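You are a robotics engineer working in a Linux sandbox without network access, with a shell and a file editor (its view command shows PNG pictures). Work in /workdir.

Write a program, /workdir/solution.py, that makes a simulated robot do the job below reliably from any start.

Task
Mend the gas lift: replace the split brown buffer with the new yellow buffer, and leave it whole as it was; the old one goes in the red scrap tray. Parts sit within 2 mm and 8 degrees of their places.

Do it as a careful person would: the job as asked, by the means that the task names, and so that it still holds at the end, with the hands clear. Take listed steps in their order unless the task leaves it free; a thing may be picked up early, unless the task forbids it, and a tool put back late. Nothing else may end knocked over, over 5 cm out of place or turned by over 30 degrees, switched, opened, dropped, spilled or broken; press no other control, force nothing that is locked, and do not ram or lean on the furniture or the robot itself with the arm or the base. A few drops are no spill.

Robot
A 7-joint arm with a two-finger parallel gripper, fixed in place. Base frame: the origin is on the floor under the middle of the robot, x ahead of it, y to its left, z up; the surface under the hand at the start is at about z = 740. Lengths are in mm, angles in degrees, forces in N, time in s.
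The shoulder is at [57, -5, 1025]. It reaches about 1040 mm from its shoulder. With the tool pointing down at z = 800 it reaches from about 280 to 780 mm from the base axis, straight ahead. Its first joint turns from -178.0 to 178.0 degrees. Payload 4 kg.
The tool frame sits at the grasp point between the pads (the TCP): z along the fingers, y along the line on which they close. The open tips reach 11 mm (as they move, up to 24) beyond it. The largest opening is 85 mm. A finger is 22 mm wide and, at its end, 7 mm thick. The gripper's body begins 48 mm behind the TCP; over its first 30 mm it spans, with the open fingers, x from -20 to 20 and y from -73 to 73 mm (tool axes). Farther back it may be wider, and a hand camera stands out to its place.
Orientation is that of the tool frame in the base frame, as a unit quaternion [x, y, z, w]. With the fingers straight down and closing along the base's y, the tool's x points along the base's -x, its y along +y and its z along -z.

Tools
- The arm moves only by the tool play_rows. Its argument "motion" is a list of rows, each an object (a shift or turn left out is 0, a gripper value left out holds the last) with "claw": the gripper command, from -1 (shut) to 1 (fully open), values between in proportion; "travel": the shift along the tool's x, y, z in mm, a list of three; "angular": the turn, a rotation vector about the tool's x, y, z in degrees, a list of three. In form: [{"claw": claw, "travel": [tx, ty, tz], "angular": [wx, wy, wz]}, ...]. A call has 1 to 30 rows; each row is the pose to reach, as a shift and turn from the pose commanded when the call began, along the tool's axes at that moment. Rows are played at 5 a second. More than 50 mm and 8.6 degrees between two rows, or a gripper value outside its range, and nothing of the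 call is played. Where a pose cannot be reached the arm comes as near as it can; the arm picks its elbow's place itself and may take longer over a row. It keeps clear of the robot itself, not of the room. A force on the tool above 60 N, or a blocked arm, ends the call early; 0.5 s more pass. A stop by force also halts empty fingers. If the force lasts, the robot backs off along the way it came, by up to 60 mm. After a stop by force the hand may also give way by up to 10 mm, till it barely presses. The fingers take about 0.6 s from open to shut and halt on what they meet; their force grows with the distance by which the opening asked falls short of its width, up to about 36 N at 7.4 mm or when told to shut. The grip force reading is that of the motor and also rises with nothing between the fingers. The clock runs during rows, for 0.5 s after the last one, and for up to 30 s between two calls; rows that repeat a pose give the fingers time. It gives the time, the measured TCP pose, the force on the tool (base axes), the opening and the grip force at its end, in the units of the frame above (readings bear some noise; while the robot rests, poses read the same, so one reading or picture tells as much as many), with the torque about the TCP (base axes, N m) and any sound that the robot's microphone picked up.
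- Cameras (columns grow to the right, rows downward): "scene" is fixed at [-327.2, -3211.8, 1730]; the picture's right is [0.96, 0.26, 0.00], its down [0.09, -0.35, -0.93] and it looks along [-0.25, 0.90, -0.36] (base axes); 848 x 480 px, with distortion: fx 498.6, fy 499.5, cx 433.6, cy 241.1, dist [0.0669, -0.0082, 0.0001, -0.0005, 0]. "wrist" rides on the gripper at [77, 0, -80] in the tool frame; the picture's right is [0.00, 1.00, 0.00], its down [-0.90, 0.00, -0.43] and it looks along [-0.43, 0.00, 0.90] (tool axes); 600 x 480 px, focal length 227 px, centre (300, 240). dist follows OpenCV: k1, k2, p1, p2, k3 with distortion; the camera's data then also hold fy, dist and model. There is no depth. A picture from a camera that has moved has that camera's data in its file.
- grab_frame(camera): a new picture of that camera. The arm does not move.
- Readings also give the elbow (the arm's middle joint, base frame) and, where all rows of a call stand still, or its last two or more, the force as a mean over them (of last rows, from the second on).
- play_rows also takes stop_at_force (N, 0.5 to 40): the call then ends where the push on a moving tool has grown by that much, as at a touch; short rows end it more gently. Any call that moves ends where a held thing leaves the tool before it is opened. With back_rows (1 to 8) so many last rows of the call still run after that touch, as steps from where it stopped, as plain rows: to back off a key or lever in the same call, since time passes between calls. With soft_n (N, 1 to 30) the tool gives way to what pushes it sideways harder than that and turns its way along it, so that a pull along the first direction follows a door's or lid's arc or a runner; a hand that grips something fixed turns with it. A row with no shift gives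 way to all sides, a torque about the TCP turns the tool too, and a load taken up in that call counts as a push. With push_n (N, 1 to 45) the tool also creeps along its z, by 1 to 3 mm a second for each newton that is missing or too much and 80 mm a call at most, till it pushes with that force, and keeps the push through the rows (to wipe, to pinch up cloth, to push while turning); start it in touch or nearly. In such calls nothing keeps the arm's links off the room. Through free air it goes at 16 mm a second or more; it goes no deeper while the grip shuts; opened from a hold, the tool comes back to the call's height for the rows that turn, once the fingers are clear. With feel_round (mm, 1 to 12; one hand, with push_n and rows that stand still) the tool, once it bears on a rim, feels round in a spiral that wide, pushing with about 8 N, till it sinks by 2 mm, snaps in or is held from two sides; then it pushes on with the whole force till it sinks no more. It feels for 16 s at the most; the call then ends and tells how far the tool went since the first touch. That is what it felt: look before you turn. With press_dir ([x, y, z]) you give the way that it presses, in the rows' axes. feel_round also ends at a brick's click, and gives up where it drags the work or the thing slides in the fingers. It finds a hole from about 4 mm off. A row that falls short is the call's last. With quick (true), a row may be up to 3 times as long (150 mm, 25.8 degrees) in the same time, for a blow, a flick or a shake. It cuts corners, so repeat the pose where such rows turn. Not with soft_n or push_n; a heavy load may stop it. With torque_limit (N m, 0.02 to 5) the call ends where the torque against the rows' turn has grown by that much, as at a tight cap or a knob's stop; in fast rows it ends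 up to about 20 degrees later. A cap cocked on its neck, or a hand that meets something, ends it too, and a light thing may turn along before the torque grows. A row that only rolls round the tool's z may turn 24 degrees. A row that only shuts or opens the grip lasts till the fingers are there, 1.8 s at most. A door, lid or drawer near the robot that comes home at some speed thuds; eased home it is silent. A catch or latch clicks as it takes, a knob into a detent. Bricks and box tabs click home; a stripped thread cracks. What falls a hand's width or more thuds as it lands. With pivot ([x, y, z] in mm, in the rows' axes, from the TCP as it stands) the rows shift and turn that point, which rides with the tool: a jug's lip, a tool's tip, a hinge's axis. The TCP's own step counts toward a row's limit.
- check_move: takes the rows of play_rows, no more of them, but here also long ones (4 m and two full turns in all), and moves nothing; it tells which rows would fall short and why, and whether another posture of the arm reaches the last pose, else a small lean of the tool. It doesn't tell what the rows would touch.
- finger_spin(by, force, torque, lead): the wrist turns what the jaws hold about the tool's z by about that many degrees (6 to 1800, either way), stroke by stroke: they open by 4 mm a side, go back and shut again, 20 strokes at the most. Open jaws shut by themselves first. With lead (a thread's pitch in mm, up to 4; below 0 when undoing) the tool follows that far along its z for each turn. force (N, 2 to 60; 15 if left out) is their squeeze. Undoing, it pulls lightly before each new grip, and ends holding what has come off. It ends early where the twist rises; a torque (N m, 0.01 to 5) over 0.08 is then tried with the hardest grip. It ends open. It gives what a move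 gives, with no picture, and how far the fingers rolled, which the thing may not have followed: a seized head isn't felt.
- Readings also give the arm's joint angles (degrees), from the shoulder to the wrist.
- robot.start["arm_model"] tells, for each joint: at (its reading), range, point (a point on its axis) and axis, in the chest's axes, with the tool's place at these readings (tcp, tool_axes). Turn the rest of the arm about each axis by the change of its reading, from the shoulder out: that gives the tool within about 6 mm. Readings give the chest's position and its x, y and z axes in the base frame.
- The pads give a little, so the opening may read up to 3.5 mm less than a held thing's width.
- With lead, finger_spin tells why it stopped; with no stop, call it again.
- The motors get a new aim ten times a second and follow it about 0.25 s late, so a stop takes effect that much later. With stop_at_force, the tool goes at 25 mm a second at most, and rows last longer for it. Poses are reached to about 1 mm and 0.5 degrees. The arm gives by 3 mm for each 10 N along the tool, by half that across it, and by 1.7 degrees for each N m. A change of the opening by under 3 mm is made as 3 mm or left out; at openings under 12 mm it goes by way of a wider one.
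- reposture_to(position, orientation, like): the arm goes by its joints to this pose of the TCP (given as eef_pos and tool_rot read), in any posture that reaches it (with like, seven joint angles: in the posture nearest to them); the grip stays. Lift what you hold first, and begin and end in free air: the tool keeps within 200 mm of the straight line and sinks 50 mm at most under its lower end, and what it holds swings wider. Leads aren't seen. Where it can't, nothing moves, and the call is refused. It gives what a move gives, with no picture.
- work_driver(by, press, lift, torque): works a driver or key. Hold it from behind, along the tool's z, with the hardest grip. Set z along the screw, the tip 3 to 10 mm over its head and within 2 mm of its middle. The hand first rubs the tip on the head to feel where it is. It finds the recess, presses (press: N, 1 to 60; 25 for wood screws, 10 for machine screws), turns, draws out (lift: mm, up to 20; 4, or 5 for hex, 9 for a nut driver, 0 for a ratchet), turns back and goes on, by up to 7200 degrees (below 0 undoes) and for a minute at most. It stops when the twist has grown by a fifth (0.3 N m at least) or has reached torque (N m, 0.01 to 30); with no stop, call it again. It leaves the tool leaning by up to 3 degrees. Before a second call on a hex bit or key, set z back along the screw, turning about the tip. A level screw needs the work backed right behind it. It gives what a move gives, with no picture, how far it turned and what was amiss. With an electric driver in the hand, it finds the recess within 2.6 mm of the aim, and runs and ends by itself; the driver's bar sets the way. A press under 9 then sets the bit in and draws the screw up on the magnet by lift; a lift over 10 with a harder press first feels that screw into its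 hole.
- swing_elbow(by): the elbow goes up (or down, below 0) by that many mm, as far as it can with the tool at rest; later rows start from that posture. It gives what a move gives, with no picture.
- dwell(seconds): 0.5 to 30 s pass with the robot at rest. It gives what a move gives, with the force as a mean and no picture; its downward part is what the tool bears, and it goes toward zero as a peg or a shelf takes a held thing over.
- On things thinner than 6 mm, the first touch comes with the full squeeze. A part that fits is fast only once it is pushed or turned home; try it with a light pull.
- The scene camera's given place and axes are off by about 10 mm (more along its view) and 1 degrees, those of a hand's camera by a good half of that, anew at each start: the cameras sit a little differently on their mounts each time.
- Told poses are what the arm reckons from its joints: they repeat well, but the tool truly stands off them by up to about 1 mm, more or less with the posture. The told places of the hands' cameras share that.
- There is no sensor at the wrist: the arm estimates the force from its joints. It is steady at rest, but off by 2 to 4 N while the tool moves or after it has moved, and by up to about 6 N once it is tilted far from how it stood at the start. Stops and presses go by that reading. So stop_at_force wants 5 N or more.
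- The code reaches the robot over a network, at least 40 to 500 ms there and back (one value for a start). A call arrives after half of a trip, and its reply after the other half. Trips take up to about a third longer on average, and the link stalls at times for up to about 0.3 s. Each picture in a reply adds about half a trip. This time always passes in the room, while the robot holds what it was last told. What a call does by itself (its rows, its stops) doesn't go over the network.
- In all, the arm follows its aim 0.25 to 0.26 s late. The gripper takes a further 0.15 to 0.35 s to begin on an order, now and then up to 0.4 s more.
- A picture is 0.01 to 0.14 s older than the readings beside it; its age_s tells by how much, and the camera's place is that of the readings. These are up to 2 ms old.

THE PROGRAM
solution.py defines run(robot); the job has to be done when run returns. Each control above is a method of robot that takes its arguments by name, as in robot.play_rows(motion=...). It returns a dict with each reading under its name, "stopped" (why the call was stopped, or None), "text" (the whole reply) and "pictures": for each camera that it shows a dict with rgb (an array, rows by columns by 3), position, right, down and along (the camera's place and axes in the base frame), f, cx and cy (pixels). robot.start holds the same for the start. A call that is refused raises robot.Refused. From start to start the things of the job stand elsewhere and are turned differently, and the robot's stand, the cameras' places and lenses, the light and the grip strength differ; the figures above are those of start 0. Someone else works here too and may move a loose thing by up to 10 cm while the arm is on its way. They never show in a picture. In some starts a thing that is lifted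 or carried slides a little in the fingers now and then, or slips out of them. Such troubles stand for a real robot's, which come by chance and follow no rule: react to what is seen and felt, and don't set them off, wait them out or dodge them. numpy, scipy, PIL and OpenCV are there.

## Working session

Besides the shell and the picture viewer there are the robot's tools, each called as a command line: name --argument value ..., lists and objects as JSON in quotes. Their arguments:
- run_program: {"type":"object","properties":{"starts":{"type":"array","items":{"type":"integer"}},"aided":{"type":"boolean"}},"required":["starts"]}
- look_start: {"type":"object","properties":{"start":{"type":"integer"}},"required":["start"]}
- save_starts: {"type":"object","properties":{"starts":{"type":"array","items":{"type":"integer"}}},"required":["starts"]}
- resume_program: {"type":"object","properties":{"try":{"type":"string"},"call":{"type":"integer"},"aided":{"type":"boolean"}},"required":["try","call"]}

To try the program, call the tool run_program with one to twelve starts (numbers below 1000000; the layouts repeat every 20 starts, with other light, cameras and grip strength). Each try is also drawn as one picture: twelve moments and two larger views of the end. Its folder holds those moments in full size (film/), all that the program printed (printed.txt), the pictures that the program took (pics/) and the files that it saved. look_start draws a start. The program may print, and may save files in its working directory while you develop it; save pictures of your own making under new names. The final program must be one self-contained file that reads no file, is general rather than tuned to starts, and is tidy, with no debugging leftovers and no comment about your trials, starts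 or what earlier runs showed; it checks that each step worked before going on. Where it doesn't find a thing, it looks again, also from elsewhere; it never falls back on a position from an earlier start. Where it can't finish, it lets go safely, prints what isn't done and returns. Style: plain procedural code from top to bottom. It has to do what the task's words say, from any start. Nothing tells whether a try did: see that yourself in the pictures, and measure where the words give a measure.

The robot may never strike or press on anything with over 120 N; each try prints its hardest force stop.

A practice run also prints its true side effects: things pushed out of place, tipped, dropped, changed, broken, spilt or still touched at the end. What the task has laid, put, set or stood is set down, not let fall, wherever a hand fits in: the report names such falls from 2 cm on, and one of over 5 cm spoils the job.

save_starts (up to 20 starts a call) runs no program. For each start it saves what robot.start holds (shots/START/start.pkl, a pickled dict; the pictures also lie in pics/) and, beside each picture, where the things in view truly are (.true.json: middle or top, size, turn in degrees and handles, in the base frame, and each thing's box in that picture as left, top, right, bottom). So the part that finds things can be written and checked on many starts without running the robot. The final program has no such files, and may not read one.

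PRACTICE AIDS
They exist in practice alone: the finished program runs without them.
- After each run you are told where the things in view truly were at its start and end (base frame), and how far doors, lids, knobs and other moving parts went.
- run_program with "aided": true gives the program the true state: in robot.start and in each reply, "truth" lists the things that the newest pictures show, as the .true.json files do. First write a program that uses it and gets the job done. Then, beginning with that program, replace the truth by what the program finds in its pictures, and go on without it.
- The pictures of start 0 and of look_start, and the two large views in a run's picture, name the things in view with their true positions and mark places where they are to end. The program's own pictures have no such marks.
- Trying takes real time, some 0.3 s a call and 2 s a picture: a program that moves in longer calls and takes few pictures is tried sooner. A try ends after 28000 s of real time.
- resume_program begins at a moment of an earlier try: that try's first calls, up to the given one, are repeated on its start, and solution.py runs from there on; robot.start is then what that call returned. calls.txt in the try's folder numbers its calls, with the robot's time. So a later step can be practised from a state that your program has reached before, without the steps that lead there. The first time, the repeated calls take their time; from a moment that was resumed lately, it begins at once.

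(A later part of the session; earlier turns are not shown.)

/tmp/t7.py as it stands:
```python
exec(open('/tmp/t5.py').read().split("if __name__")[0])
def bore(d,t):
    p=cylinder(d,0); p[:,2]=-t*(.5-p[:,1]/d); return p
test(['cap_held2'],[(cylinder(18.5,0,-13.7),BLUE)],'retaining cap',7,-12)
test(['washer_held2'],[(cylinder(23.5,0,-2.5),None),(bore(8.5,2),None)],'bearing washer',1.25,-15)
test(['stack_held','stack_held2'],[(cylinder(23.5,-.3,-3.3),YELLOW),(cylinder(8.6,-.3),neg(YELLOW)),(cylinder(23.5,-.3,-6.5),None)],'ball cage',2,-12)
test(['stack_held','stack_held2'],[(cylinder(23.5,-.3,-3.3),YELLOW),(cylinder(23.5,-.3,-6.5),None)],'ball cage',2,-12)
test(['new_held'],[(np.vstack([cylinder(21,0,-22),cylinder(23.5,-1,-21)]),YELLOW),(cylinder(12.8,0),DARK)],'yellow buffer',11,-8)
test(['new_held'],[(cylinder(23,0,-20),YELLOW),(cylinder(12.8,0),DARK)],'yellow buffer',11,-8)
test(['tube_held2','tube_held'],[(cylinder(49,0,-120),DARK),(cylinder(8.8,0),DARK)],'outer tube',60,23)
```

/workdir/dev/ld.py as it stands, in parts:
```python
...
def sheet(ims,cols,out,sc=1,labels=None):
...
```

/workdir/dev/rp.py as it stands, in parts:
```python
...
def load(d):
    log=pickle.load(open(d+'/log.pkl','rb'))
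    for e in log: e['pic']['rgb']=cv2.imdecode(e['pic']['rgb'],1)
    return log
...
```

```bash
cd /workdir && sed -n 480,960p dev/main.py
```

```text
        return bearing - 180
    near = obstacles(but)
    near = near[gap(near, tcp) < 170]

    def crowding(yaw):
        hand = (tcp + HAND @ attitude(tcp, yaw).T)[:, None]
        room = np.where(near[:, 2] > hand[..., 2] - 10, gap(hand, near), np.inf).min(axis=1, initial=np.inf)
        return np.sum(np.maximum(30 - room, 0) ** 2) + 2 * abs(yaw - HOME_YAW)

    return min((yaw for yaw in range(-360, 60, 15) if -310 < yaw - bearing < -30), key=crowding)


def free_spot(near):
    """Bare table within easy reach, with room for the hand, as near to a place as may be."""
    taken = obstacles()
    spots = CELLS[::2, ::2].reshape(-1, 2)
    spots = spots[(gap(spots, (0, 0)) > 380) & (gap(spots, (0, 0)) < 680)]
    room = np.array([gap(taken, spot).min() for spot in spots])
    best = np.argmax(np.minimum(room, 115) - .03 * gap(spots, near))
    if room[best] < 80:
        raise Unfinished('there is no free place on the table')
    return spots[best]


# ---------------------------------------------------------------- finding, taking and placing

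def search_for(name):
    """Looks for a thing from high up: at its last place, then from all lookouts."""
    last = state['at'].get(name)
    for xy in ([] if last is None else [last[:2] - (0, 90), last[:2] - (0, 190)]) + LOOKOUTS + MORE_LOOKOUTS:
        travel(xy, HIGH)
        if recognise(look(), name):
            return
    raise Unfinished(f'{name} is nowhere to be seen')


def come_over(name, plan):
    """Brings the hand low over a loose thing, following it if it has been moved.

    plan(pose) gives the TCP's place for the job, the height to look from and the yaw.
    """
    for _ in range(5):
        tcp, low, yaw = plan(state['at'][name])
        if state['held']:
            carry(tcp, yaw)
        else:
            travel(tcp, CRUISE, yaw)
        for z in (low, None):
            before, view = state['at'][name], look()
            if not recognise(view, name):
                search_for(name)
                break
            if gap(before, state['at'][name]) > 12:
                break
            if z is None:
                return view
            move(plan(state['at'][name])[0], z)
    raise Unfinished(f'{name} does not stay in sight')


def take(name, pose):
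    """Grips a part from just above it and notes how it sits in the fingers."""
    thing = THINGS[name]
    if move(pose, pose[2] + thing['grip'], pace=5, force=10):
        raise Setback(f'the fingers met something beside {name}')
    set_fingers(0)
    if abs(state['width'] - thing['size'][0]) > 3.5:
        raise Setback(f'the fingers did not close on {name}')
    state['at'].pop(name, None)
    state['held'], state['tilt'] = name, (turn([0, 0, state['yaw']]) @ DOWN).T @ state['axes']
    view = look()
    seen, match = fit(view, thing['outlines'], pose, [1, 1, 0, 0, 0, 0], (3, 2))
    state['grasp'] = state['axes'].T @ ((seen if match > .4 else pose)[:3] - state['tcp'])


def opening_for(name):
    return THINGS[name]['size'][0] + 18


def look_at_lift(name):
    """A picture from over the lift, with the fingers ready for this part."""
    travel(state['lift'], opening=opening_for(name))
    move(state['lift'], CRUISE - 15)
    return look()


def fetch(name):
    """Grips the cap, the tube or a buffer, wherever it stands. Tells whether that is on the lift."""
    thing = THINGS[name]
    if gap(state['at'][name], state['lift']) < 60:
        pose = on_lift(look_at_lift(name), name)
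        if pose is not None:
            take(name, upright(state['lift'], thing['seat'] + thing['height']))
            return True

    def plan(pose):
        tcp = pose[:3] + (0, 0, thing['grip'])
        return tcp, pose[2] + 45, clear_yaw(tcp, name)

    set_fingers(opening_for(name))
    come_over(name, plan)
    take(name, state['at'][name])
    return False


def release():
    name, state['held'] = state['held'], None
    set_fingers(opening_for(name))
    state['tilt'] = np.eye(3)


def set_down(floor):
    """Lowers the held part until it touches, and lets it go."""
    name = state['held']
    move(z=floor + hang() + 16)
    if not move(z=floor + hang() - 12, pace=2, force=6):
        raise Unfinished(f'{name} did not touch down')
    state['at'][name] = upright(state['tcp'] + state['axes'] @ state['grasp'], floor + THINGS[name]['height'])
    release()


def park(near):
    """Stands the held part on free table."""
    name = state['held']
    carry(free_spot(near))
    set_down(TABLE)
    move(z=state['at'][name][2] + 55)
    if not recognise(look(), name):
        raise Setback(f'{name} does not stand where it was put')


def thread(aim, tip, seat, floor, force):
    """Lowers the held part over a pin to its seat, or the fingertips to the floor, and lets it go.

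    aim(view) gives the pin's place.
    """
    name = state['held']
    height = THINGS[name]['height']
    for nudge in ((0, 0), (0, 0), (0, 1), (0, -1), (1, 0), (-1, 0), (0, 2), (0, -2)):
        for _ in range(6):
            view = look()
            pose = held_pose(view)
            error = np.append(aim(view)[:2] + nudge, tip + 5 + height) - pose[:3]
            if np.hypot(*error[:2]) < .5 and abs(error[2]) < 3:
                break
            move(state['tcp'] + error, state['tcp'][2] + error[2], pace=15)
        above = view['tcp'][2]
        lowest = max(above - (pose[2] - height - seat) - 1, floor + TIPS + 1.5)
        if above - lowest < 40 or not move(z=lowest + 20, pace=5, force=force):
            move(z=lowest, pace=2, force=force)
        # A part that has slid down in the fingers is seated while the hand is still higher.
        if state['tcp'][2] < lowest + 4.5 or held_pose(look())[2] - height < seat + 3:
            return release()
        move(z=above + 5, pace=10)
    raise Unfinished(f'{name} does not go on')


def thread_on_lift(force, floor=TUBE_SEAT):
    carry(state['lift'])
    thread(lambda view: state['lift'], PIN_TIP, THINGS[state['held']]['seat'], floor, force)


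def peg_place(peg):
    return posed([0, PEGS[peg], 0], state['at']['board'])


def come_over_peg(peg, low):
    return come_over('board', lambda pose: (peg_place(peg), low, HOME_YAW))


def thread_on_peg(peg, seat):
    def aim(view):
        recognise(view, 'board')
        return peg_place(peg)

    come_over_peg(peg, PEG_TIP + max(16 + hang(), 85))
    thread(aim, PEG_TIP, seat, BOARD_TOP, 6)


def pile_on_lift():
    state['on lift'], pose = pile_at(look_at_lift(BEARING), state['lift'], BEARING_SEAT, .5, state['on lift'])
    return state['on lift'], pose


def pile_on_peg(peg, view):
    state['on pegs'][peg], pose = pile_at(view, peg_place(peg), PEG_SEAT, 1.5, state['on pegs'][peg])
    return state['on pegs'][peg], pose


def park_pile():
    """Puts the held discs on a free peg."""
    if all(state['on pegs']):
        raise Unfinished('no peg is free')
    peg = state['on pegs'].index(())
    discs = state['held']
    thread_on_peg(peg, PEG_SEAT)
    state['on pegs'][peg] = discs
    move(z=PEG_SEAT + 55)
    if not pile_on_peg(peg, look())[0]:
        raise Setback('the discs are not on their peg')


# ---------------------------------------------------------------- the steps of the job

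def find_lift(views):
    """The cap on the lift is the blue thing that is seen at the same place from two lookouts."""
    seen = [(k, pose) for k, view in enumerate(views)
            for pose, match in sightings(view, 'cap', CAP_SEAT + THINGS['cap']['height']) if match > .45]
    groups = [[(k, other) for k, other in seen if gap(pose, other) < 12] for _, pose in seen]
    group = max(groups, key=len, default=[])
    return [(views[k], pose) for k, pose in group] if len({k for k, _ in group}) > 1 else []


def calibrate(shots):
    """Finds how the camera sits on the hand, from views of the cap. Tells whether they agree."""
    outlines = THINGS['cap']['outlines']
    views, poses = zip(*shots)
    values = np.concatenate([state['mount'], np.mean(poses, axis=0)[:2], [0]])
    for _ in range(3):
        seen = [edges_near(view, outlines, pose, 2.5) for view, pose in zip(views, poses)]

        def residuals(values):
            cap = upright(values[6:8], poses[0][2])
            misfits = [(misfit(view, edges, cap, values) + values[8]) * edges[3] for view, edges in zip(views, seen)]
            return np.concatenate(misfits + [values[:3] / 5, values[3:6] * 2])

        result = least_squares(residuals, values, loss='soft_l1', f_scale=.6)
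        values = result.x
        state['mount'] = values[:6]
        poses = [upright(values[6:8], poses[0][2])] * len(views)
    # The TCP's readings are a fixed vector in the camera's axes from its place, and a small level shift.
    terms = np.vstack([np.hstack([view['axes'], np.eye(3)[:, :2]]) for view in views])
    spans = np.concatenate([view['tcp'] - view['place'] for view in views])
    state['tcp from camera'] = np.linalg.lstsq(terms, spans, rcond=None)[0][:3]
    state['lift'] = fit(views[-1], outlines, poses[0], [1, 1, 0, 0, 0, 0])[0][:2]
    return np.median(abs(result.fun)) < .5


def survey():
    start = np.append(LOOKOUTS[0], HIGH)
    state['axes'] = attitude(start, HOME_YAW)
    reply = state['robot'].reposture_to(position=start.tolist(), like=[-7, 30, 0, 65, 0, 85, 97],
                                        orientation=Rotation.from_matrix(state['axes']).as_quat().tolist())
    state['tcp'], state['yaw'] = np.array(reply['eef_pos'], float), HOME_YAW
    state.pop('tcp from camera', None)
    views, shots = [], []
    for xy in LOOKOUTS + MORE_LOOKOUTS:
        move(xy, HIGH, opening=85)
        views.append(look())
        if len(views) >= len(LOOKOUTS):
            shots = find_lift(views)
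            if shots:
                break
    else:
        raise Unfinished('the lift is nowhere to be seen')
    cap = shots[0][1]
    for shift, rise, yaw in (((0, -110), 25, -90), ((-20, 0), -10, -30), ((35, -30), -10, -115),
                             ((0, 0), -10, -205), ((-50, -20), 35, -150), ((0, 0), -15, -90)):
        travel(cap[:2] + shift, CRUISE + rise, yaw)
        views.append(look())
        near = [pose for pose, match in sightings(views[-1], 'cap', cap[2]) if gap(pose, cap) < 35]
        if not near:
            raise Setback('the cap is not where it seemed to be')
        shots.append((views[-1], near[0]))
    if not calibrate(shots):
        raise Setback('the views of the cap do not agree')
    for view in views:
        note_table(view)
    for name in ('cap', 'tube', 'old buffer'):
        state['at'][name] = upright(state['lift'], THINGS[name]['seat'] + THINGS[name]['height'])
    for name in ('board', 'tray', 'new buffer'):
        if not any(recognise(view, name) for view in views):
            search_for(name)


def take_cap_off():
    if fetch('cap'):
        move(z=state['tcp'][2] + 18, pace=3)
    park(state['lift'])


def take_tube_off():
    """Grease holds the top washer in the tube until that is let go, so the tube is stood over a peg."""
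    if fetch('tube'):
        # The ball cage clings as well at first: it is given time to drop back while the pin still guides it.
        move(z=state['tcp'][2] + 10, pace=2)
        state['robot'].dwell(seconds=10)
        move(z=PIN_TIP + 16 + hang())
        held_pose(look())
    thread_on_peg(0, BOARD_TOP)
    state['at']['tube'] = upright(peg_place(0), BOARD_TOP + THINGS['tube']['height'])
    state['on pegs'][0] = BEARING[2:]
    state['robot'].dwell(seconds=1)


def park_tube():
    fetch('tube')
    park(peg_place(0))


def take_bearing_off():
    for _ in range(4):
        discs, pose = pile_on_lift()
        if not discs:
            return
        take(discs, pose)
        state['on lift'] = ()
        move(z=PIN_TIP + 5 + hang(), pace=8)
        park_pile()
    raise Unfinished('the bearing does not come off')


def scrap_old_buffer():
    if fetch('old buffer'):
        move(z=PIN_TIP + 16 + hang(), pace=12)
        held_pose(look())

    def plan(tray):
        tcp = np.append(tray[:2], TRAY_FLOOR + hang())
        yaw = clear_yaw(tcp)
        tcp[:2] -= TIPS * attitude(tcp, yaw)[:2, 2]
        return tcp, tray[2] + 50 + hang(), yaw

    come_over('tray', plan)
    move(plan(state['at']['tray'])[0])
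    set_down(TRAY_FLOOR)
    move(z=TRAY_FLOOR + 110)
    view = look()
    middles = [on_plane(view, pixels.mean(0), TRAY_FLOOR + 12) for pixels in patches(view, 'old buffer')]
    if not any(covers(state['at']['tray'], THINGS['tray']['size'], middle, -12) for middle in middles):
        raise Setback('the old buffer is not in the tray')


def put_on_lift(name, force):
    fetch(name)
    thread_on_lift(force)
    state['at'][name] = upright(state['lift'], THINGS[name]['seat'] + THINGS[name]['height'])
    if on_lift(look_at_lift(name), name) is None:
        raise Setback(f'{name} is not seated')


def fit_new_buffer():
    put_on_lift('new buffer', 10)


def put_bearing_back():
    for _ in range(8):
        discs, _ = pile_on_lift()
        if discs == BEARING:
            return
        if discs != BEARING[:len(discs)]:
            take_bearing_off()
            continue
        wanted = BEARING[len(discs):]
        for peg in reversed(range(len(PEGS))):
            if state['on pegs'][peg]:
                pile, pose = pile_on_peg(peg, come_over_peg(peg, PEG_SEAT + 55))
                if pile and pile == wanted[:len(pile)]:
                    take(pile, pose)
                    state['on pegs'][peg] = ()
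                    move(z=PEG_TIP + 5 + hang(), pace=8)
                    thread_on_lift(6, BEARING_SEAT + THINGS[discs]['height'] if discs else BEARING_SEAT - 20)
                    state['on lift'] = discs + pile
                    break
        else:
            raise Unfinished(f'a {wanted[0]} is missing')
    raise Unfinished('the bearing does not go together')


def put_tube_back():
    put_on_lift('tube', 10)


def put_cap_back():
    put_on_lift('cap', 8)


def press_cap_home():
    """Presses on the cap with the shut fingertips until it snaps."""
    top = CAP_SEAT + THINGS['cap']['height']
    travel(state['lift'], CRUISE, opening=0)
    look()
    move(state['lift'], top + TIPS + 8)
    move(z=top + TIPS - 6, pace=2, force=8)
    reply = play([{'claw': -1}] * 12, state['axes'], push_n=45)
    move(z=CRUISE + 10)
    if 'snap' not in reply['text']:
        raise Setback('the cap did not snap home')
    if on_lift(look_at_lift('cap'), 'cap') is None:
        raise Setback('the cap is not seated')


def back_off():
    """Opens the empty hand and lifts it clear."""
    state['tilt'] = np.eye(3)
    set_fingers(min(max(state['width'] + 15, 45), 85))
    move(z=max(CRUISE, state['tcp'][2]))


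def persist(step):
    for _ in range(4):
        try:
            return step()
        except Setback as setback:
            reason = str(setback)
            back_off()
    raise Unfinished(reason)


def let_go_safely():
    try:
        if state['held']:
            park(state['tcp'])
        back_off()
    except (Setback, Unfinished, state['robot'].Refused) as trouble:
        print(f'Could not get clear: {trouble}.')


def run(robot):
    state.clear()
    state.update({'robot': robot, 'mount': np.zeros(6), 'bare': np.zeros(CELLS.shape[:2], bool), 'at': {},
                  'held': None, 'tilt': np.eye(3), 'on lift': BEARING[:2], 'on pegs': [()] * len(PEGS)})
    steps = [survey, take_cap_off, take_tube_off, park_tube, take_bearing_off, scrap_old_buffer,
             fit_new_buffer, put_bearing_back, put_tube_back, put_cap_back, press_cap_home]
    for done, step in enumerate(steps):
        try:
            persist(step)
        except (Unfinished, robot.Refused) as trouble:
            let_go_safely()
            left = ', '.join(step.__name__.replace('_', ' ') for step in steps[done:])
            print(f'Stopped because {trouble}. Not done: {left}.')
            return
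    move(z=HIGH, opening=85)
    print('The gas lift has its new buffer and is whole again; the old buffer is in the scrap tray.')
```

```bash
cd /workdir && cat dev/wrap.py dev/summ.py dev/rp.py dev/t7.py dev/tr.py; ls runs | tail -40
```

```text
# ======== development logging
import io as _io, pickle as _pk, traceback as _tb, sys as _sys, time as _time
_L={}
def _p(*a): print(*a,file=_L['out'])
def _r(v): return np.round(np.asarray(v,float),2).tolist() if v is not None else None
def _who():
    f=_sys._getframe(2); n=[]
    while f is not None and len(n)<6:
        if not f.f_code.co_name.startswith(('_','<')) and f.f_code.co_name not in('play','persist','run','look') and f.f_globals is globals(): n.append(f.f_code.co_name)
        f=f.f_back
    return '/'.join(n[::-1])
class _Robot:
    def __init__(s,r): s.r=r; s.start=r.start; s.Refused=r.Refused
    def __getattr__(s,k):
        def call(**kw):
            r=getattr(s.r,k)(**kw)
            if k=='grab_frame':
                pic=dict(r['pictures']['wrist']); pic['rgb']=cv2.imencode('.jpg',pic['rgb'],[cv2.IMWRITE_JPEG_QUALITY,98,cv2.IMWRITE_JPEG_SAMPLING_FACTOR,cv2.IMWRITE_JPEG_SAMPLING_FACTOR_444])[1]
                st={a:(b.copy() if hasattr(b,'copy') else b) for a,b in state.items() if a not in('robot','bare')}
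                _L['log'].append(dict(tag=_who(),pic=pic,state=st,truth=r.get('truth'))); _p('PIC',len(_L['log'])-1,_who())
            elif k!='check_move':
                ex={a:b for a,b in r.items() if a=='heard' or 'reach' in a}
                _p(' ',_who(),r['t'],r['eef_pos'],'F',r['wrist_force'],'w',r['gripper_width'],'g',r['grip_force'],(r['stopped'] or '')[:60],ex or '')
            return r
        return call
def _trace(name,fmt):
    f=globals()[name]
    def _g(*a,**k):
        r=f(*a,**k); _p('   >',name,fmt(a,r)); return r
    globals()[name]=_g
_fit0=fit
def fit(*a,**k):
    r=_fit0(*a,**k); _L['q'].append(round(float(r[1]),2)); return r
def _q():
    q=_L['q'][-8:]; _L['q']=[]; return q
_trace('on_lift',lambda a,r:(a[1],None if r is None else _r(r[:3]-[*state['lift'],0]),_q()))
_trace('recognise',lambda a,r:(a[1],r,_r(state['at'].get(a[1])),_q()))
_trace('pile_at',lambda a,r:(r[0],None if r[1] is None else _r(r[1][:2]-a[1][:2]),_q()))
_trace('held_pose',lambda a,r:(state['held'],_r(r[:3]),'grasp',_r(state['axes']@state['grasp']),_q()))
_trace('take',lambda a,r:(a[0],'grasp',_r(state['axes']@state['grasp']),'vs',_r(a[1][:3]-state['tcp']),_q()))
_trace('calibrate',lambda a,r:(r,len(a[0]),_r(state['mount']),_r(state['lift']),_r(state['tcp from camera']),_q()))
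_trace('free_spot',lambda a,r:_r(r))
_trace('clear_yaw',lambda a,r:(_r(a[0]),r))
def _init(s,*a):
    Exception.__init__(s,*a); _p('!!',type(s).__name__,*a); print('!!',type(s).__name__,*a)
Setback.__init__=_init; Unfinished.__init__=_init
_run=run
def run(robot):
    _L.update(out=_io.StringIO(),log=[],q=[]); t=_time.process_time()
    try: _run(_Robot(robot))
    except Exception: print(_tb.format_exc()[-1500:]); _p(_tb.format_exc())
    _p('cpu',_time.process_time()-t)
    _L['log'][-1]['bare']=state['bare']
    _pk.dump(_L['log'],open('log.pkl','wb')); open('log.txt','w').write(_L['out'].getvalue())
"""summary of dev logs: python summ.py runs/020*"""
import sys,re,ast,collections,numpy as np
for d in sys.argv[1:]:
    try: L=open(d+'/log.txt').read().split('\n')
    except Exception: continue
    out=collections.defaultdict(list); ev=[]; tag=''; g=0; lastg={}
    for l in L:
        if l.startswith('PIC'): tag=l
        elif l.startswith('!!') or 'Error' in l: ev.append(tag+' '+l)
        elif l.startswith('   >'):
            m=re.match(r'   > (\w+) (.*)',l); n=m[1]
            try: v=eval(m[2],{'np':np})
            except Exception: continue
            if n=='on_lift':
                out['L '+v[0][:3]].append(v[2][-1])
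                if v[1] is None: ev.append(f'{tag} on_lift {v}')
            if n=='recognise':
                if v[1]: out['R '+str(v[0])[:3]].append(max(v[3]))
                elif 'survey' not in tag: ev.append(f'{tag} not recognised {v}')
            if n=='take': lastg=v[2]; out['T '+str(v[0])[:4]].append(v[5][-1])
            if n=='held_pose':
                out['H '+str(v[0])[:4]].append(max(v[4]))
                if np.linalg.norm(np.subtract(v[3],lastg))>1.5: ev.append(f'{tag} slide {v[0]} {np.round(np.subtract(v[3],lastg),1)} {v[4]}')
                lastg=v[3]
            if n=='pile_at': out['piles'].append(''.join(x[0] for x in v[0]) or '-')
            if n=='calibrate': out['cal'].append(v[3])
        elif l.startswith('  '):
            if 'stopped' in l and 'set_down' not in l and 'press' not in l: ev.append(tag.split()[1]+' '+l.strip()[:150])
            if 'heard' in l: out['heard'].append(re.search(r"'heard': '([^']*)",l)[1])
            m=re.search(r' g ([\d.]+)',l)
            if m: g=max(g,float(m[1]))
    print(d.split('/')[-1],'grip',g,' '.join(out.pop('piles',[])),out.pop('heard',[]),out.pop('cal',[]),'|',' '.join(f'{k}:{min(v)}' for k,v in sorted(out.items()) if min(v)<.6))
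    for e in ev[:14]: print('     ',e[:230])
"""replay helper: views from a dev log"""
import sys,pickle,cv2,numpy as np; sys.path.insert(0,'/workdir/dev')
import main as M
from main import state
from ld import sheet
from ov import overlay
from scipy.spatial.transform import Rotation
np.set_printoptions(precision=2,suppress=True,linewidth=200)
def load(d):
    log=pickle.load(open(d+'/log.pkl','rb'))
    for e in log: e['pic']['rgb']=cv2.imdecode(e['pic']['rgb'],1)
    return log
def view(log,k):
    e=log[k]; state.clear(); state.update({a:(b.copy() if hasattr(b,'copy') else b) for a,b in e['state'].items()}); state['bare']=np.zeros(M.CELLS.shape[:2],bool)
    class R:
        def grab_frame(s,camera): return {'pictures':{'wrist':e['pic']}}
    state['robot']=R(); return M.look()
from rp import *
ims=[];lab=[]
def tr(e,name):
    return [o for o in (e['truth'] or []) if o['name']==name]
for d,k0 in (('020_start47',75),('020_start49',77)):
    log=load('../runs/'+d)
    for k in range(k0,len(log)):
        e=log[k]; t=tr(e,'outer tube')
        if not t: continue
        v=view(log,k); th=M.THINGS['fallen tube']; res=[]
        for px in M.patches(v,'fallen tube'):
            pts=M.on_plane(v,px,765)[:,:2]; mid,sides,ang=cv2.minAreaRect(pts.astype(np.float32))
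            if not .3<sides[0]*sides[1]/(49*120)<4: continue
            for flip in (0,180):
                g=M.upright(mid,789,(ang+90*(sides[0]>sides[1])+90)%180-90+flip)
                sp=np.linspace(-16,16,13); g=M.best_shift(v,th['outlines'],g,M.grid(sp,sp,[0]))
                p,m=M.fit(v,th['outlines'],g,[5,5,3,0,0,5],(5,3,2))
                res.append((m,p,np.round(sides)))
        res.sort(key=lambda r:-r[0])
        print(d,k,v['tcp'].round(),t[0]['centre'],[(round(m,2),p[[0,1,2,5]].round().tolist(),sd.tolist()) for m,p,sd in res[:2]])
        if res and res[0][0]>.3 and len(ims)<12: ims.append(overlay(M,v,th['outlines'],res[0][1],75,3,170)); lab.append(f'{d} {k}')
sheet(ims,4,'/tmp/a.png',1,lab)
import sys,pickle,numpy as np
d=sys.argv[1]; log=pickle.load(open(d+'/log.pkl','rb')); a,b=int(sys.argv[2]),int(sys.argv[3])
names=sys.argv[4].split(',') if len(sys.argv)>4 else ['washer','cage']
for k,e in list(enumerate(log))[a:b]:
    print(k,e['tag'][-38:],e['state']['tcp'].round(1),[(o['name'].split()[-1],o['centre'],o['tilt']) for o in e['truth'] or [] if any(n in o['name'] for n in names)])
013_start5
013_start6
013_start8
014_start1
014_start10
014_start11
014_start12
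014_start13
014_start14
014_start15
014_start3
014_start4
014_start6
014_start8
014_start9
015_start1
015_start20
015_start21
015_start4
015_start7
015_start8
016_start3
017_start3
018_start3
018_start4
019_start10
019_start3
019_start4
020_start1
020_start40
020_start42
020_start45
020_start46
020_start47
020_start49
020_start51
020_start52
020_start53
020_start54
020_start8
```

```bash
cd /workdir && for s in 47 49 8; do echo == $s; grep -n -B14 -A8 'slipped' runs/020_start$s/log.txt | cut -c1-210 | head -40; done; cat dev/ov.py dev/ld.py
```

```text
== 47
305-   > recognise ('tube', True, [379.33, 381.55, 860.0, 0.0, 0.0, 0.0], [0.63, 0.34])
306-   > clear_yaw ([379.33, 381.55, 836.0], -90)
307-  put_tube_back/put_on_lift/fetch/come_over/move 296.6 [379.6, 379.7, 904.7] F [0.4, 0.2, 0.0] w 67.3 g 0.0  
308-PIC 72 put_tube_back/put_on_lift/fetch/come_over
309-   > recognise ('tube', True, [379.41, 381.77, 860.0, 0.0, 0.0, 0.0], [0.79, 0.24])
310-  put_tube_back/put_on_lift/fetch/take/move 300.4 [380.0, 381.2, 836.0] F [0.7, 0.5, 0.1] w 67.3 g 0.1  
311-  put_tube_back/put_on_lift/fetch/take/set_fingers 302.2 [380.0, 381.3, 836.2] F [0.1, 0.0, -1.4] w 48.8 g 22.7  
312-PIC 73 put_tube_back/put_on_lift/fetch/take
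313-   > take ('tube', 'grasp', [0.09, -1.11, 24.18], 'vs', [-0.1, -0.76, 24.18], [0.74])
314-  put_tube_back/put_on_lift/thread_on_lift/carry/travel/move 304.6 [380.4, 380.8, 1037.1] F [-0.5, -1.1, -6.1] w 48.8 g 22.5  
315-  put_tube_back/put_on_lift/thread_on_lift/carry/travel/move 307.3 [555.9, 152.2, 1036.3] F [-1.8, 2.0, -3.0] w 47.5 g 19.4  
316-PIC 74 put_tube_back/put_on_lift/thread_on_lift/thread
317-   > held_pose ('tube', [555.07, 152.58, 1059.83], 'grasp', [0.09, -1.11, 24.18], [0.09, 0.21])
318-  put_tube_back/put_on_lift/thread_on_lift/thread/move 308.3 [556.6, 153.0, 1030.5] F [-1.5, 0.0, -1.2] w 0.0 g 17.5 stopped in row 1: the held thing left the tool; the commande {'heard': 'thud'}
319:!! Setback tube slipped out of the fingers
320-  back_off/set_fingers 309.7 [556.7, 153.0, 1030.8] F [-1.1, -0.1, -1.7] w 44.9 g 0.0  
321-  back_off/move 310.6 [556.7, 153.0, 1030.8] F [-1.1, -0.1, -1.7] w 44.9 g 0.0  
322-  put_tube_back/put_on_lift/fetch/look_at_lift/travel/move 311.8 [555.7, 152.5, 1030.7] F [-0.7, 0.7, -0.8] w 66.7 g 0.1  
323-  put_tube_back/put_on_lift/fetch/look_at_lift/travel/move 312.9 [555.7, 152.7, 974.1] F [-1.8, -0.6, -0.6] w 66.7 g 0.0  
324-  put_tube_back/put_on_lift/fetch/look_at_lift/move 313.8 [555.9, 152.9, 960.1] F [2.5, -1.4, 1.9] w 66.7 g 0.1  
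325-PIC 75 put_tube_back/put_on_lift/fetch/look_at_lift
326-   > on_lift ('tube', None, [0.04])
327-  put_tube_back/put_on_lift/fetch/set_fingers 314.9 [555.9, 152.9, 960.5] F [2.4, -1.4, 1.9] w 66.7 g 0.0  
== 49
312-   > clear_yaw ([419.32, 379.23, 836.0], -90)
313-  put_tube_back/put_on_lift/fetch/come_over/travel/move 272.0 [604.9, 149.1, 975.0] F [-1.0, -1.6, -1.7] w 67.6 g 0.0  
314-  put_tube_back/put_on_lift/fetch/come_over/travel/move 274.6 [418.3, 379.4, 974.7] F [-0.4, -0.6, -1.2] w 67.6 g 0.0  
315-PIC 74 put_tube_back/put_on_lift/fetch/come_over
316-   > recognise ('tube', True, [419.31, 379.14, 860.0, 0.0, 0.0, 0.0], [0.79, 0.19, 0.6, 0.19])
317-   > clear_yaw ([419.31, 379.14, 836.0], -90)
318-  put_tube_back/put_on_lift/fetch/come_over/move 276.1 [420.3, 379.2, 904.5] F [-1.5, 0.7, 0.4] w 67.6 g 0.1  
319-PIC 75 put_tube_back/put_on_lift/fetch/come_over
320-   > recognise ('tube', True, [419.29, 379.22, 860.0, 0.0, 0.0, 0.0], [0.78, 0.33])
321-  put_tube_back/put_on_lift/fetch/take/move 279.8 [420.4, 380.5, 836.9] F [-3.0, -0.7, 1.2] w 67.6 g 0.1  
322-  put_tube_back/put_on_lift/fetch/take/set_fingers 281.6 [420.3, 380.5, 837.2] F [-2.6, -0.6, 1.4] w 48.8 g 33.0  
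323-PIC 76 put_tube_back/put_on_lift/fetch/take
324-   > take ('tube', 'grasp', [0.1, -0.75, 23.09], 'vs', [-0.25, -0.35, 23.09], [0.74])
325-  put_tube_back/put_on_lift/thread_on_lift/carry/travel/move 283.7 [420.5, 380.5, 1037.8] F [-0.8, -0.3, 0.2] w 25.2 g 3.5 stopped in row 7: the held thing left the tool; the commande {'heard': 'thud'}
326:!! Setback tube slipped out of the fingers
327-  back_off/set_fingers 285.1 [420.7, 380.6, 1038.1] F [-0.6, -0.6, 0.6] w 45.6 g 0.0  
328-  back_off/move 286.0 [420.6, 380.6, 1038.1] F [-0.6, -0.4, 0.7] w 45.6 g 0.0  
329-  put_tube_back/put_on_lift/fetch/set_fingers 287.2 [420.7, 380.6, 1038.1] F [-0.7, -0.6, 0.8] w 67.6 g 0.1  
330-   > clear_yaw ([420.5, 380.5, 836.0], -90)
331-  put_tube_back/put_on_lift/fetch/come_over/travel/move 288.0 [420.7, 380.6, 1038.1] F [-0.7, -0.6, 0.7] w 67.6 g 0.1  
332-  put_tube_back/put_on_lift/fetch/come_over/travel/move 289.3 [420.3, 380.3, 974.3] F [-2.1, -0.4, 0.1] w 67.6 g 0.0  
333-PIC 77 put_tube_back/put_on_lift/fetch/come_over
334-   > recognise ('tube', False, [420.5, 380.5, 860.0, 0.0, 0.0, 0.0], [0.22, 0.19, 0.18, 0.19])
== 8
257-   > clear_yaw ([379.92, 318.97, 836.0], -90)
258-  put_tube_back/put_on_lift/fetch/come_over/travel/move 248.7 [556.2, 98.6, 975.3] F [-1.0, 0.5, 0.3] w 67.2 g 0.1  
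259-  put_tube_back/put_on_lift/fetch/come_over/travel/move 251.4 [380.2, 319.2, 975.2] F [-0.4, 0.4, 0.5] w 67.2 g 0.1  
260-PIC 58 put_tube_back/put_on_lift/fetch/come_over
261-   > recognise ('tube', True, [379.58, 319.01, 860.0, 0.0, 0.0, 0.0], [0.75, 0.16, 0.51, 0.17])
262-   > clear_yaw ([379.58, 319.01, 836.0], -90)
263-  put_tube_back/put_on_lift/fetch/come_over/move 253.0 [379.7, 320.1, 904.1] F [-1.4, 0.5, 1.4] w 67.2 g 0.1  
264-PIC 59 put_tube_back/put_on_lift/fetch/come_over
265-   > recognise ('tube', True, [379.73, 319.16, 860.0, 0.0, 0.0, 0.0], [0.76, 0.26])
266-  put_tube_back/put_on_lift/fetch/take/move 256.7 [379.4, 320.2, 835.8] F [-1.7, 1.4, 2.0] w 67.2 g 0.1  
267-  put_tube_back/put_on_lift/fetch/take/set_fingers 259.1 [379.1, 319.9, 835.9] F [-2.2, 1.2, 1.9] w 48.6 g 43.4  
268-PIC 60 put_tube_back/put_on_lift/fetch/take
269-   > take ('tube', 'grasp', [0.1, -0.66, 24.09], 'vs', [0.31, 0.71, 24.09], [0.66])
270-  put_tube_back/put_on_lift/thread_on_lift/carry/travel/move 261.0 [379.0, 320.5, 989.9] F [-1.6, 0.1, 0.2] w 4.9 g 2.8 stopped in row 5: the held thing left the tool; the commande 
271:!! Setback tube slipped out of the fingers
272-  back_off/set_fingers 263.2 [379.3, 320.4, 989.4] F [-2.0, 0.1, 0.9] w 44.8 g 0.0  
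273-  back_off/move 264.0 [379.2, 320.4, 989.4] F [-2.2, 0.1, 1.0] w 44.8 g 0.0  
274-  put_tube_back/put_on_lift/fetch/set_fingers 265.2 [379.2, 320.4, 989.4] F [-2.2, 0.1, 0.9] w 66.8 g 0.1  
275-   > clear_yaw ([379.0, 320.5, 836.0], -90)
276-  put_tube_back/put_on_lift/fetch/come_over/travel/move 266.1 [379.2, 320.4, 989.4] F [-2.2, -0.1, 0.8] w 66.8 g 0.1  
277-  put_tube_back/put_on_lift/fetch/come_over/travel/move 266.9 [378.9, 320.6, 973.9] F [-1.7, -0.7, 2.6] w 66.8 g 0.0  
278-PIC 61 put_tube_back/put_on_lift/fetch/come_over
279-   > recognise ('tube', True, [379.8, 320.6, 860.0, 0.0, 0.0, 0.0], [0.76, 0.15, 0.52, 0.15])
import cv2,numpy as np
def overlay(M,view,model,pose,half=40,sc=5,gain=130,draw=True,centre=None):
    c=np.round(M.project(view,pose[:3]) if centre is None else centre).astype(int)
    im=np.clip(view['rgb']*gain,0,255).astype(np.uint8)
    im=cv2.copyMakeBorder(im,300,300,300,300,cv2.BORDER_CONSTANT)
    c=np.clip(c,-200,680)
    im=im[c[1]-half+300:c[1]+half+300,c[0]-half+300:c[0]+half+300]
    im=cv2.resize(im,None,fx=sc,fy=sc,interpolation=cv2.INTER_CUBIC)
    if draw:
        for part in model:
            s,n=M.outline(view,part[0],pose)[:2]
            for p in M.project(view,M.posed(s,pose))[::2]:
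                q=(p-c+half+.5)*sc-.5
                cv2.circle(im,(int(round(q[0])),int(round(q[1]))),1,(255,0,255),-1)
    return im
import pickle,cv2,numpy as np
from PIL import Image,ImageDraw
def load(d):
    log=pickle.load(open(d+'/log.pkl','rb'))
    for e in log: e['pic']['rgb']=cv2.imdecode(e['pic']['rgb'],1)
    return log
def sheet(ims,cols,out,sc=1,labels=None):
    ims=[cv2.resize(i,None,fx=sc,fy=sc,interpolation=cv2.INTER_CUBIC if sc>1 else cv2.INTER_AREA) for i in ims]
    h,w=ims[0].shape[:2]; rows=-(-len(ims)//cols); M=Image.new('RGB',(w*cols,h*rows))
    for i,im in enumerate(ims):
        im=Image.fromarray(im)
        if labels: ImageDraw.Draw(im).text((3,3),str(labels[i]),fill=(255,255,0))
        M.paste(im,(i%cols*w,i//cols*h))
    M.save(out)
```

```bash
cd /workdir && cat runs/020_start47/printed.txt | head -30; ls runs/020_start47; tail -25 runs/020_start47/calls.txt | cut -c1-200; cat runs/020_start8/printed.txt
```

```text
!! Setback tube slipped out of the fingers
!! Unfinished tube is nowhere to be seen
Stopped because tube is nowhere to be seen. Not done: put tube back, put cap back, press cap home.
calls.txt
film
film.png
log.pkl
log.txt
pics
printed.txt
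solution.py
246 322.1 s grab_frame
247 323.1 s play_rows
248 323.2 s grab_frame
249 324.9 s play_rows
250 325.1 s grab_frame
251 327.5 s play_rows
252 327.6 s grab_frame
253 329.5 s play_rows
254 329.7 s grab_frame
255 331.8 s play_rows
256 332.0 s grab_frame
257 335.2 s play_rows
258 335.4 s grab_frame
259 337.9 s play_rows
260 338.1 s grab_frame
261 340.5 s play_rows
262 340.6 s grab_frame
263 343.0 s play_rows
264 343.2 s grab_frame
265 346.0 s play_rows
266 346.1 s grab_frame
267 348.4 s play_rows
268 348.6 s grab_frame
269 350.7 s play_rows
270 351.6 s play_rows
!! Setback tube slipped out of the fingers
The gas lift has its new buffer and is whole again; the old buffer is in the scrap tray.
```

```bash
cd /workdir/dev && python tr.py ../runs/020_start47 71 77 tube,washer,cage | cut -c1-260; python tr.py ../runs/020_start8 58 64 tube | cut -c1-200; cat > /tmp/v.py <<'E'
from rp import *
log=load('../runs/020_start47')
sheet([log[k]['pic']['rgb'] for k in (73,74,75,76)],2,'/tmp/a.png',1,[73,74,75,76])
E
cp /tmp/v.py v.py; python v.py
```

```text
71 _tube_back/put_on_lift/fetch/come_over [378.8 382.5 975.3] [('washer', [556.0, 150.0, 908.0], 0), ('tube', [380.0, 379.0, 800.0], 0)]
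72 _tube_back/put_on_lift/fetch/come_over [379.6 379.7 904.7] [('tube', [380.0, 379.0, 800.0], 0)]
73 put_tube_back/put_on_lift/fetch/take [380.  381.3 836.2] [('tube', [380.0, 379.0, 800.0], 0)]
74 back/put_on_lift/thread_on_lift/thread [ 555.9  152.2 1036.3] [('tube', [552.0, 168.0, 960.0], 20)]
75 be_back/put_on_lift/fetch/look_at_lift [555.9 152.9 960.1] [('washer', [556.0, 150.0, 901.0], 0), ('cage', [556.0, 150.0, 904.0], 0), ('washer', [556.0, 149.0, 908.0], 0), ('tube', [395.0, 371.0, 765.0], 90)]
76 _tube_back/put_on_lift/fetch/come_over [555.9 152.7 975.1] [('washer', [556.0, 150.0, 901.0], 0), ('cage', [556.0, 150.0, 904.0], 0), ('washer', [556.0, 149.0, 908.0], 0), ('tube', [395.0, 371.0, 765.0], 90)]
58 _tube_back/put_on_lift/fetch/come_over [380.2 319.2 975.2] [('tube', [379.0, 321.0, 800.0], 0)]
59 _tube_back/put_on_lift/fetch/come_over [379.7 320.1 904.1] [('tube', [379.0, 321.0, 800.0], 0)]
60 put_tube_back/put_on_lift/fetch/take [379.1 319.9 835.9] [('tube', [379.0, 320.0, 800.0], 0)]
61 _tube_back/put_on_lift/fetch/come_over [378.9 320.6 973.9] [('tube', [380.0, 322.0, 800.0], 0)]
62 _tube_back/put_on_lift/fetch/come_over [379.5 322.2 905.5] [('tube', [380.0, 322.0, 800.0], 0)]
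63 put_tube_back/put_on_lift/fetch/take [380.4 322.2 836.2] [('tube', [380.0, 322.0, 800.0], 0)]
```

View /tmp/a.png

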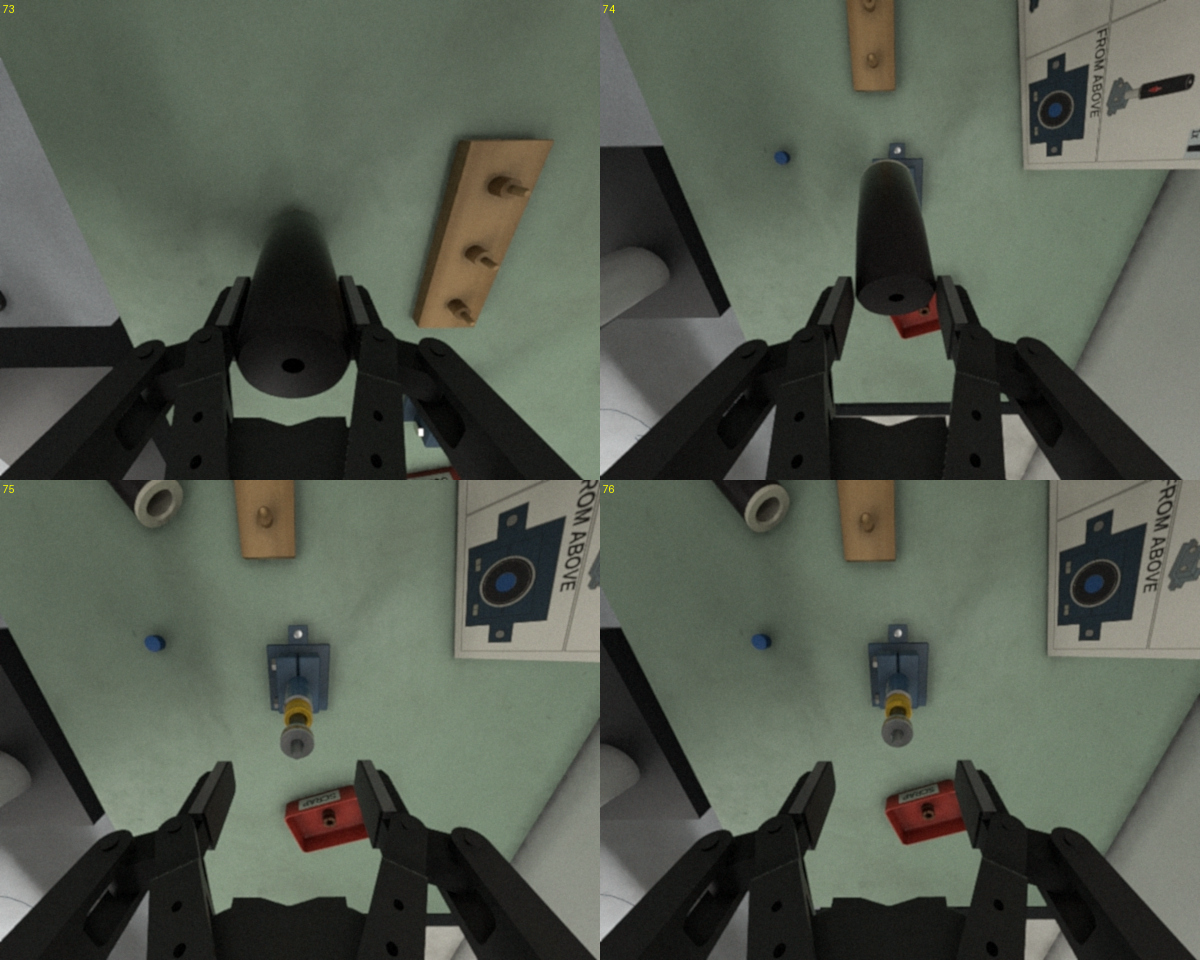

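```bash
cd /workdir && grep -l -i -E 'slipped|left the tool|thud' runs/*/printed.txt runs/*/log.txt 2>/dev/null; ls runs | wc -l; cd dev; python summ.py ../runs/019* ../runs/020* 2>/dev/null | grep -E '^0|slide|!!' | cut -c1-200
```

```text
runs/004_start7/printed.txt
runs/006_start7/printed.txt
runs/007_start7/printed.txt
runs/010_start7/printed.txt
runs/012_start7/printed.txt
runs/013_start0/printed.txt
runs/013_start1/printed.txt
runs/013_start2/printed.txt
runs/013_start3/printed.txt
runs/013_start4/printed.txt
runs/013_start5/printed.txt
runs/013_start6/printed.txt
runs/013_start8/printed.txt
runs/020_start47/printed.txt
runs/020_start49/printed.txt
runs/020_start8/printed.txt
runs/014_start1/log.txt
runs/014_start10/log.txt
runs/014_start11/log.txt
runs/014_start12/log.txt
runs/014_start14/log.txt
runs/014_start15/log.txt
runs/014_start3/log.txt
runs/014_start4/log.txt
runs/014_start6/log.txt
runs/014_start8/log.txt
runs/014_start9/log.txt
runs/017_start3/log.txt
runs/018_start3/log.txt
runs/018_start4/log.txt
runs/019_start10/log.txt
runs/019_start3/log.txt
runs/019_start4/log.txt
runs/020_start1/log.txt
runs/020_start40/log.txt
runs/020_start42/log.txt
runs/020_start45/log.txt
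runs/020_start46/log.txt
runs/020_start47/log.txt
runs/020_start49/log.txt
runs/020_start51/log.txt
runs/020_start52/log.txt
runs/020_start53/log.txt
runs/020_start54/log.txt
runs/020_start8/log.txt
56
019_start10 grip 35.5 wc wc - - wc wc w wcw ['pop', 'thud', 'snap'] [[605.54, 49.37]] | H new :0.48 H tube:0.43 L tub:0.47 R boa:0.5 T cap:0.56 T old :0.49 T tube:0.42
019_start3 grip 34.6 wc wc - - wc wc w wcw ['pop', 'thud', 'snap'] [[605.71, 149.2]] | H ('wa:0.58 H new :0.38 H tube:0.41 L tub:0.46 R boa:0.51 T old :0.38 T tube:0.46
019_start4 grip 22.5 wc wc - - wc wc w wcw ['pop', 'thud', 'snap'] [[704.87, 49.61]] | H ('wa:0.39 H cap:0.58 H new :0.43 H tube:0.44 L tub:0.54 R boa:0.51 T cap:0.57 T old :0.38 T tube:0.38
      PIC 35 take_bearing_off/park_pile/thread_on_peg/thread slide ('washer', 'cage') [ 0.  -2.1  0.2] [0.35, 0.47]
020_start1 grip 23.5 wc wc - - wc wc w wcw ['pop', 'thud', 'snap'] [[557.24, 149.1]] | L tub:0.47 R boa:0.5 R tub:0.59 T cap:0.57 T old :0.51 T tube:0.37
020_start40 grip 33.6 wc wc - - c w w c w ['pop', 'thud'] [[555.96, 50.57]] | L tub:0.47 R boa:0.5 T old :0.45 T tube:0.41
      PIC 86 put_bearing_back/pile_on_lift/look_at_lift !! Unfinished a cage is missing
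020_start42 grip 30.5 wc wc - - wc wc w wcw ['pop', 'thud', 'snap'] [[606.41, 49.74]] | L tub:0.52 R boa:0.51 T ('wa:0.58 T old :0.39 T tube:0.31
020_start45 grip 42.5 wc wc - - wc wc w wcw ['pop', 'thud', 'snap'] [[655.07, 100.77]] | L tub:0.54 R boa:0.51 R tra:0.54 T ('wa:0.54 T old :0.51 T tube:0.41
020_start46 grip 30.4 wc wc - - - w w ['pop', 'thud'] [[656.41, 151.17]] | L tub:0.52 R boa:0.52 T old :0.5 T tube:0.45
      PIC 15 take_tube_off slide tube [ 0.   0.3 -3.2] [0.25, 0.8]
      PIC 45 scrap_old_buffer slide old buffer [0.1 1.  2.2] [0.74, 0.94]
      PIC 64 put_bearing_back/pile_on_lift/look_at_lift !! Unfinished a cage is missing
020_start47 grip 23.4 wc wc - - wc wc w wcw ['pop', 'thud', 'thud'] [[555.95, 152.65]] | H tube:0.21 L tub:0.04 R boa:0.51 T old :0.43 T tube:0.42
      PIC 24 take_tube_off/thread_on_peg/thread slide tube [-0.1 -0.5 -3. ] [0.27, 0.75]
      PIC 74 put_tube_back/put_on_lift/thread_on_lift/thread !! Setback tube slipped out of the fingers
020_start49 grip 33.5 wc wc - - wc wc w wcw ['pop', 'thud', 'thud'] [[605.12, 149.09]] | L tub:0.51 R boa:0.54 T old :0.47 T tube:0.5
      PIC 20 take_tube_off/thread_on_peg/thread slide tube [-0.2  0.4 -3.3] [0.21, 0.73]
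      PIC 45 scrap_old_buffer slide old buffer [0.2 0.2 1.8] [0.8, 0.91]
020_start51 grip 23.6 wc wc - - wc wc w wcw ['pop', 'thud', 'snap'] [[554.87, 150.63]] | L tub:0.45 R boa:0.51 T old :0.51 T tube:0.36
      PIC 34 scrap_old_buffer slide old buffer [-0.1  0.4  1.5] [0.78, 0.93]
020_start52 grip 42.3 wc wc - - wc wc w wcw ['pop', 'thud', 'snap'] [[556.58, -1.54]] | L tub:0.59 R boa:0.52 T old :0.44 T tube:0.44
020_start53 grip 37.5 wc wc - - wc wc w wcw ['pop', 'thud', 'snap'] [[554.95, -0.44]] | L tub:0.54 R boa:0.51 T old :0.45 T tube:0.34
020_start54 grip 39.6 wc wc - - wc wc w wcw ['pop', 'thud', 'snap'] [[605.64, 150.62]] | L tub:0.56 R boa:0.52 T cap:0.57 T old :0.52 T tube:0.46
020_start8 grip 44.5 wc wc - - wc wc w wcw ['pop', 'thud', 'snap'] [[556.87, 98.5]] | L tub:0.48 R boa:0.5 T old :0.46 T tube:0.38
      PIC 60 put_tube_back/put_on_lift/fetch/take !! Setback tube slipped out of the fingers
```

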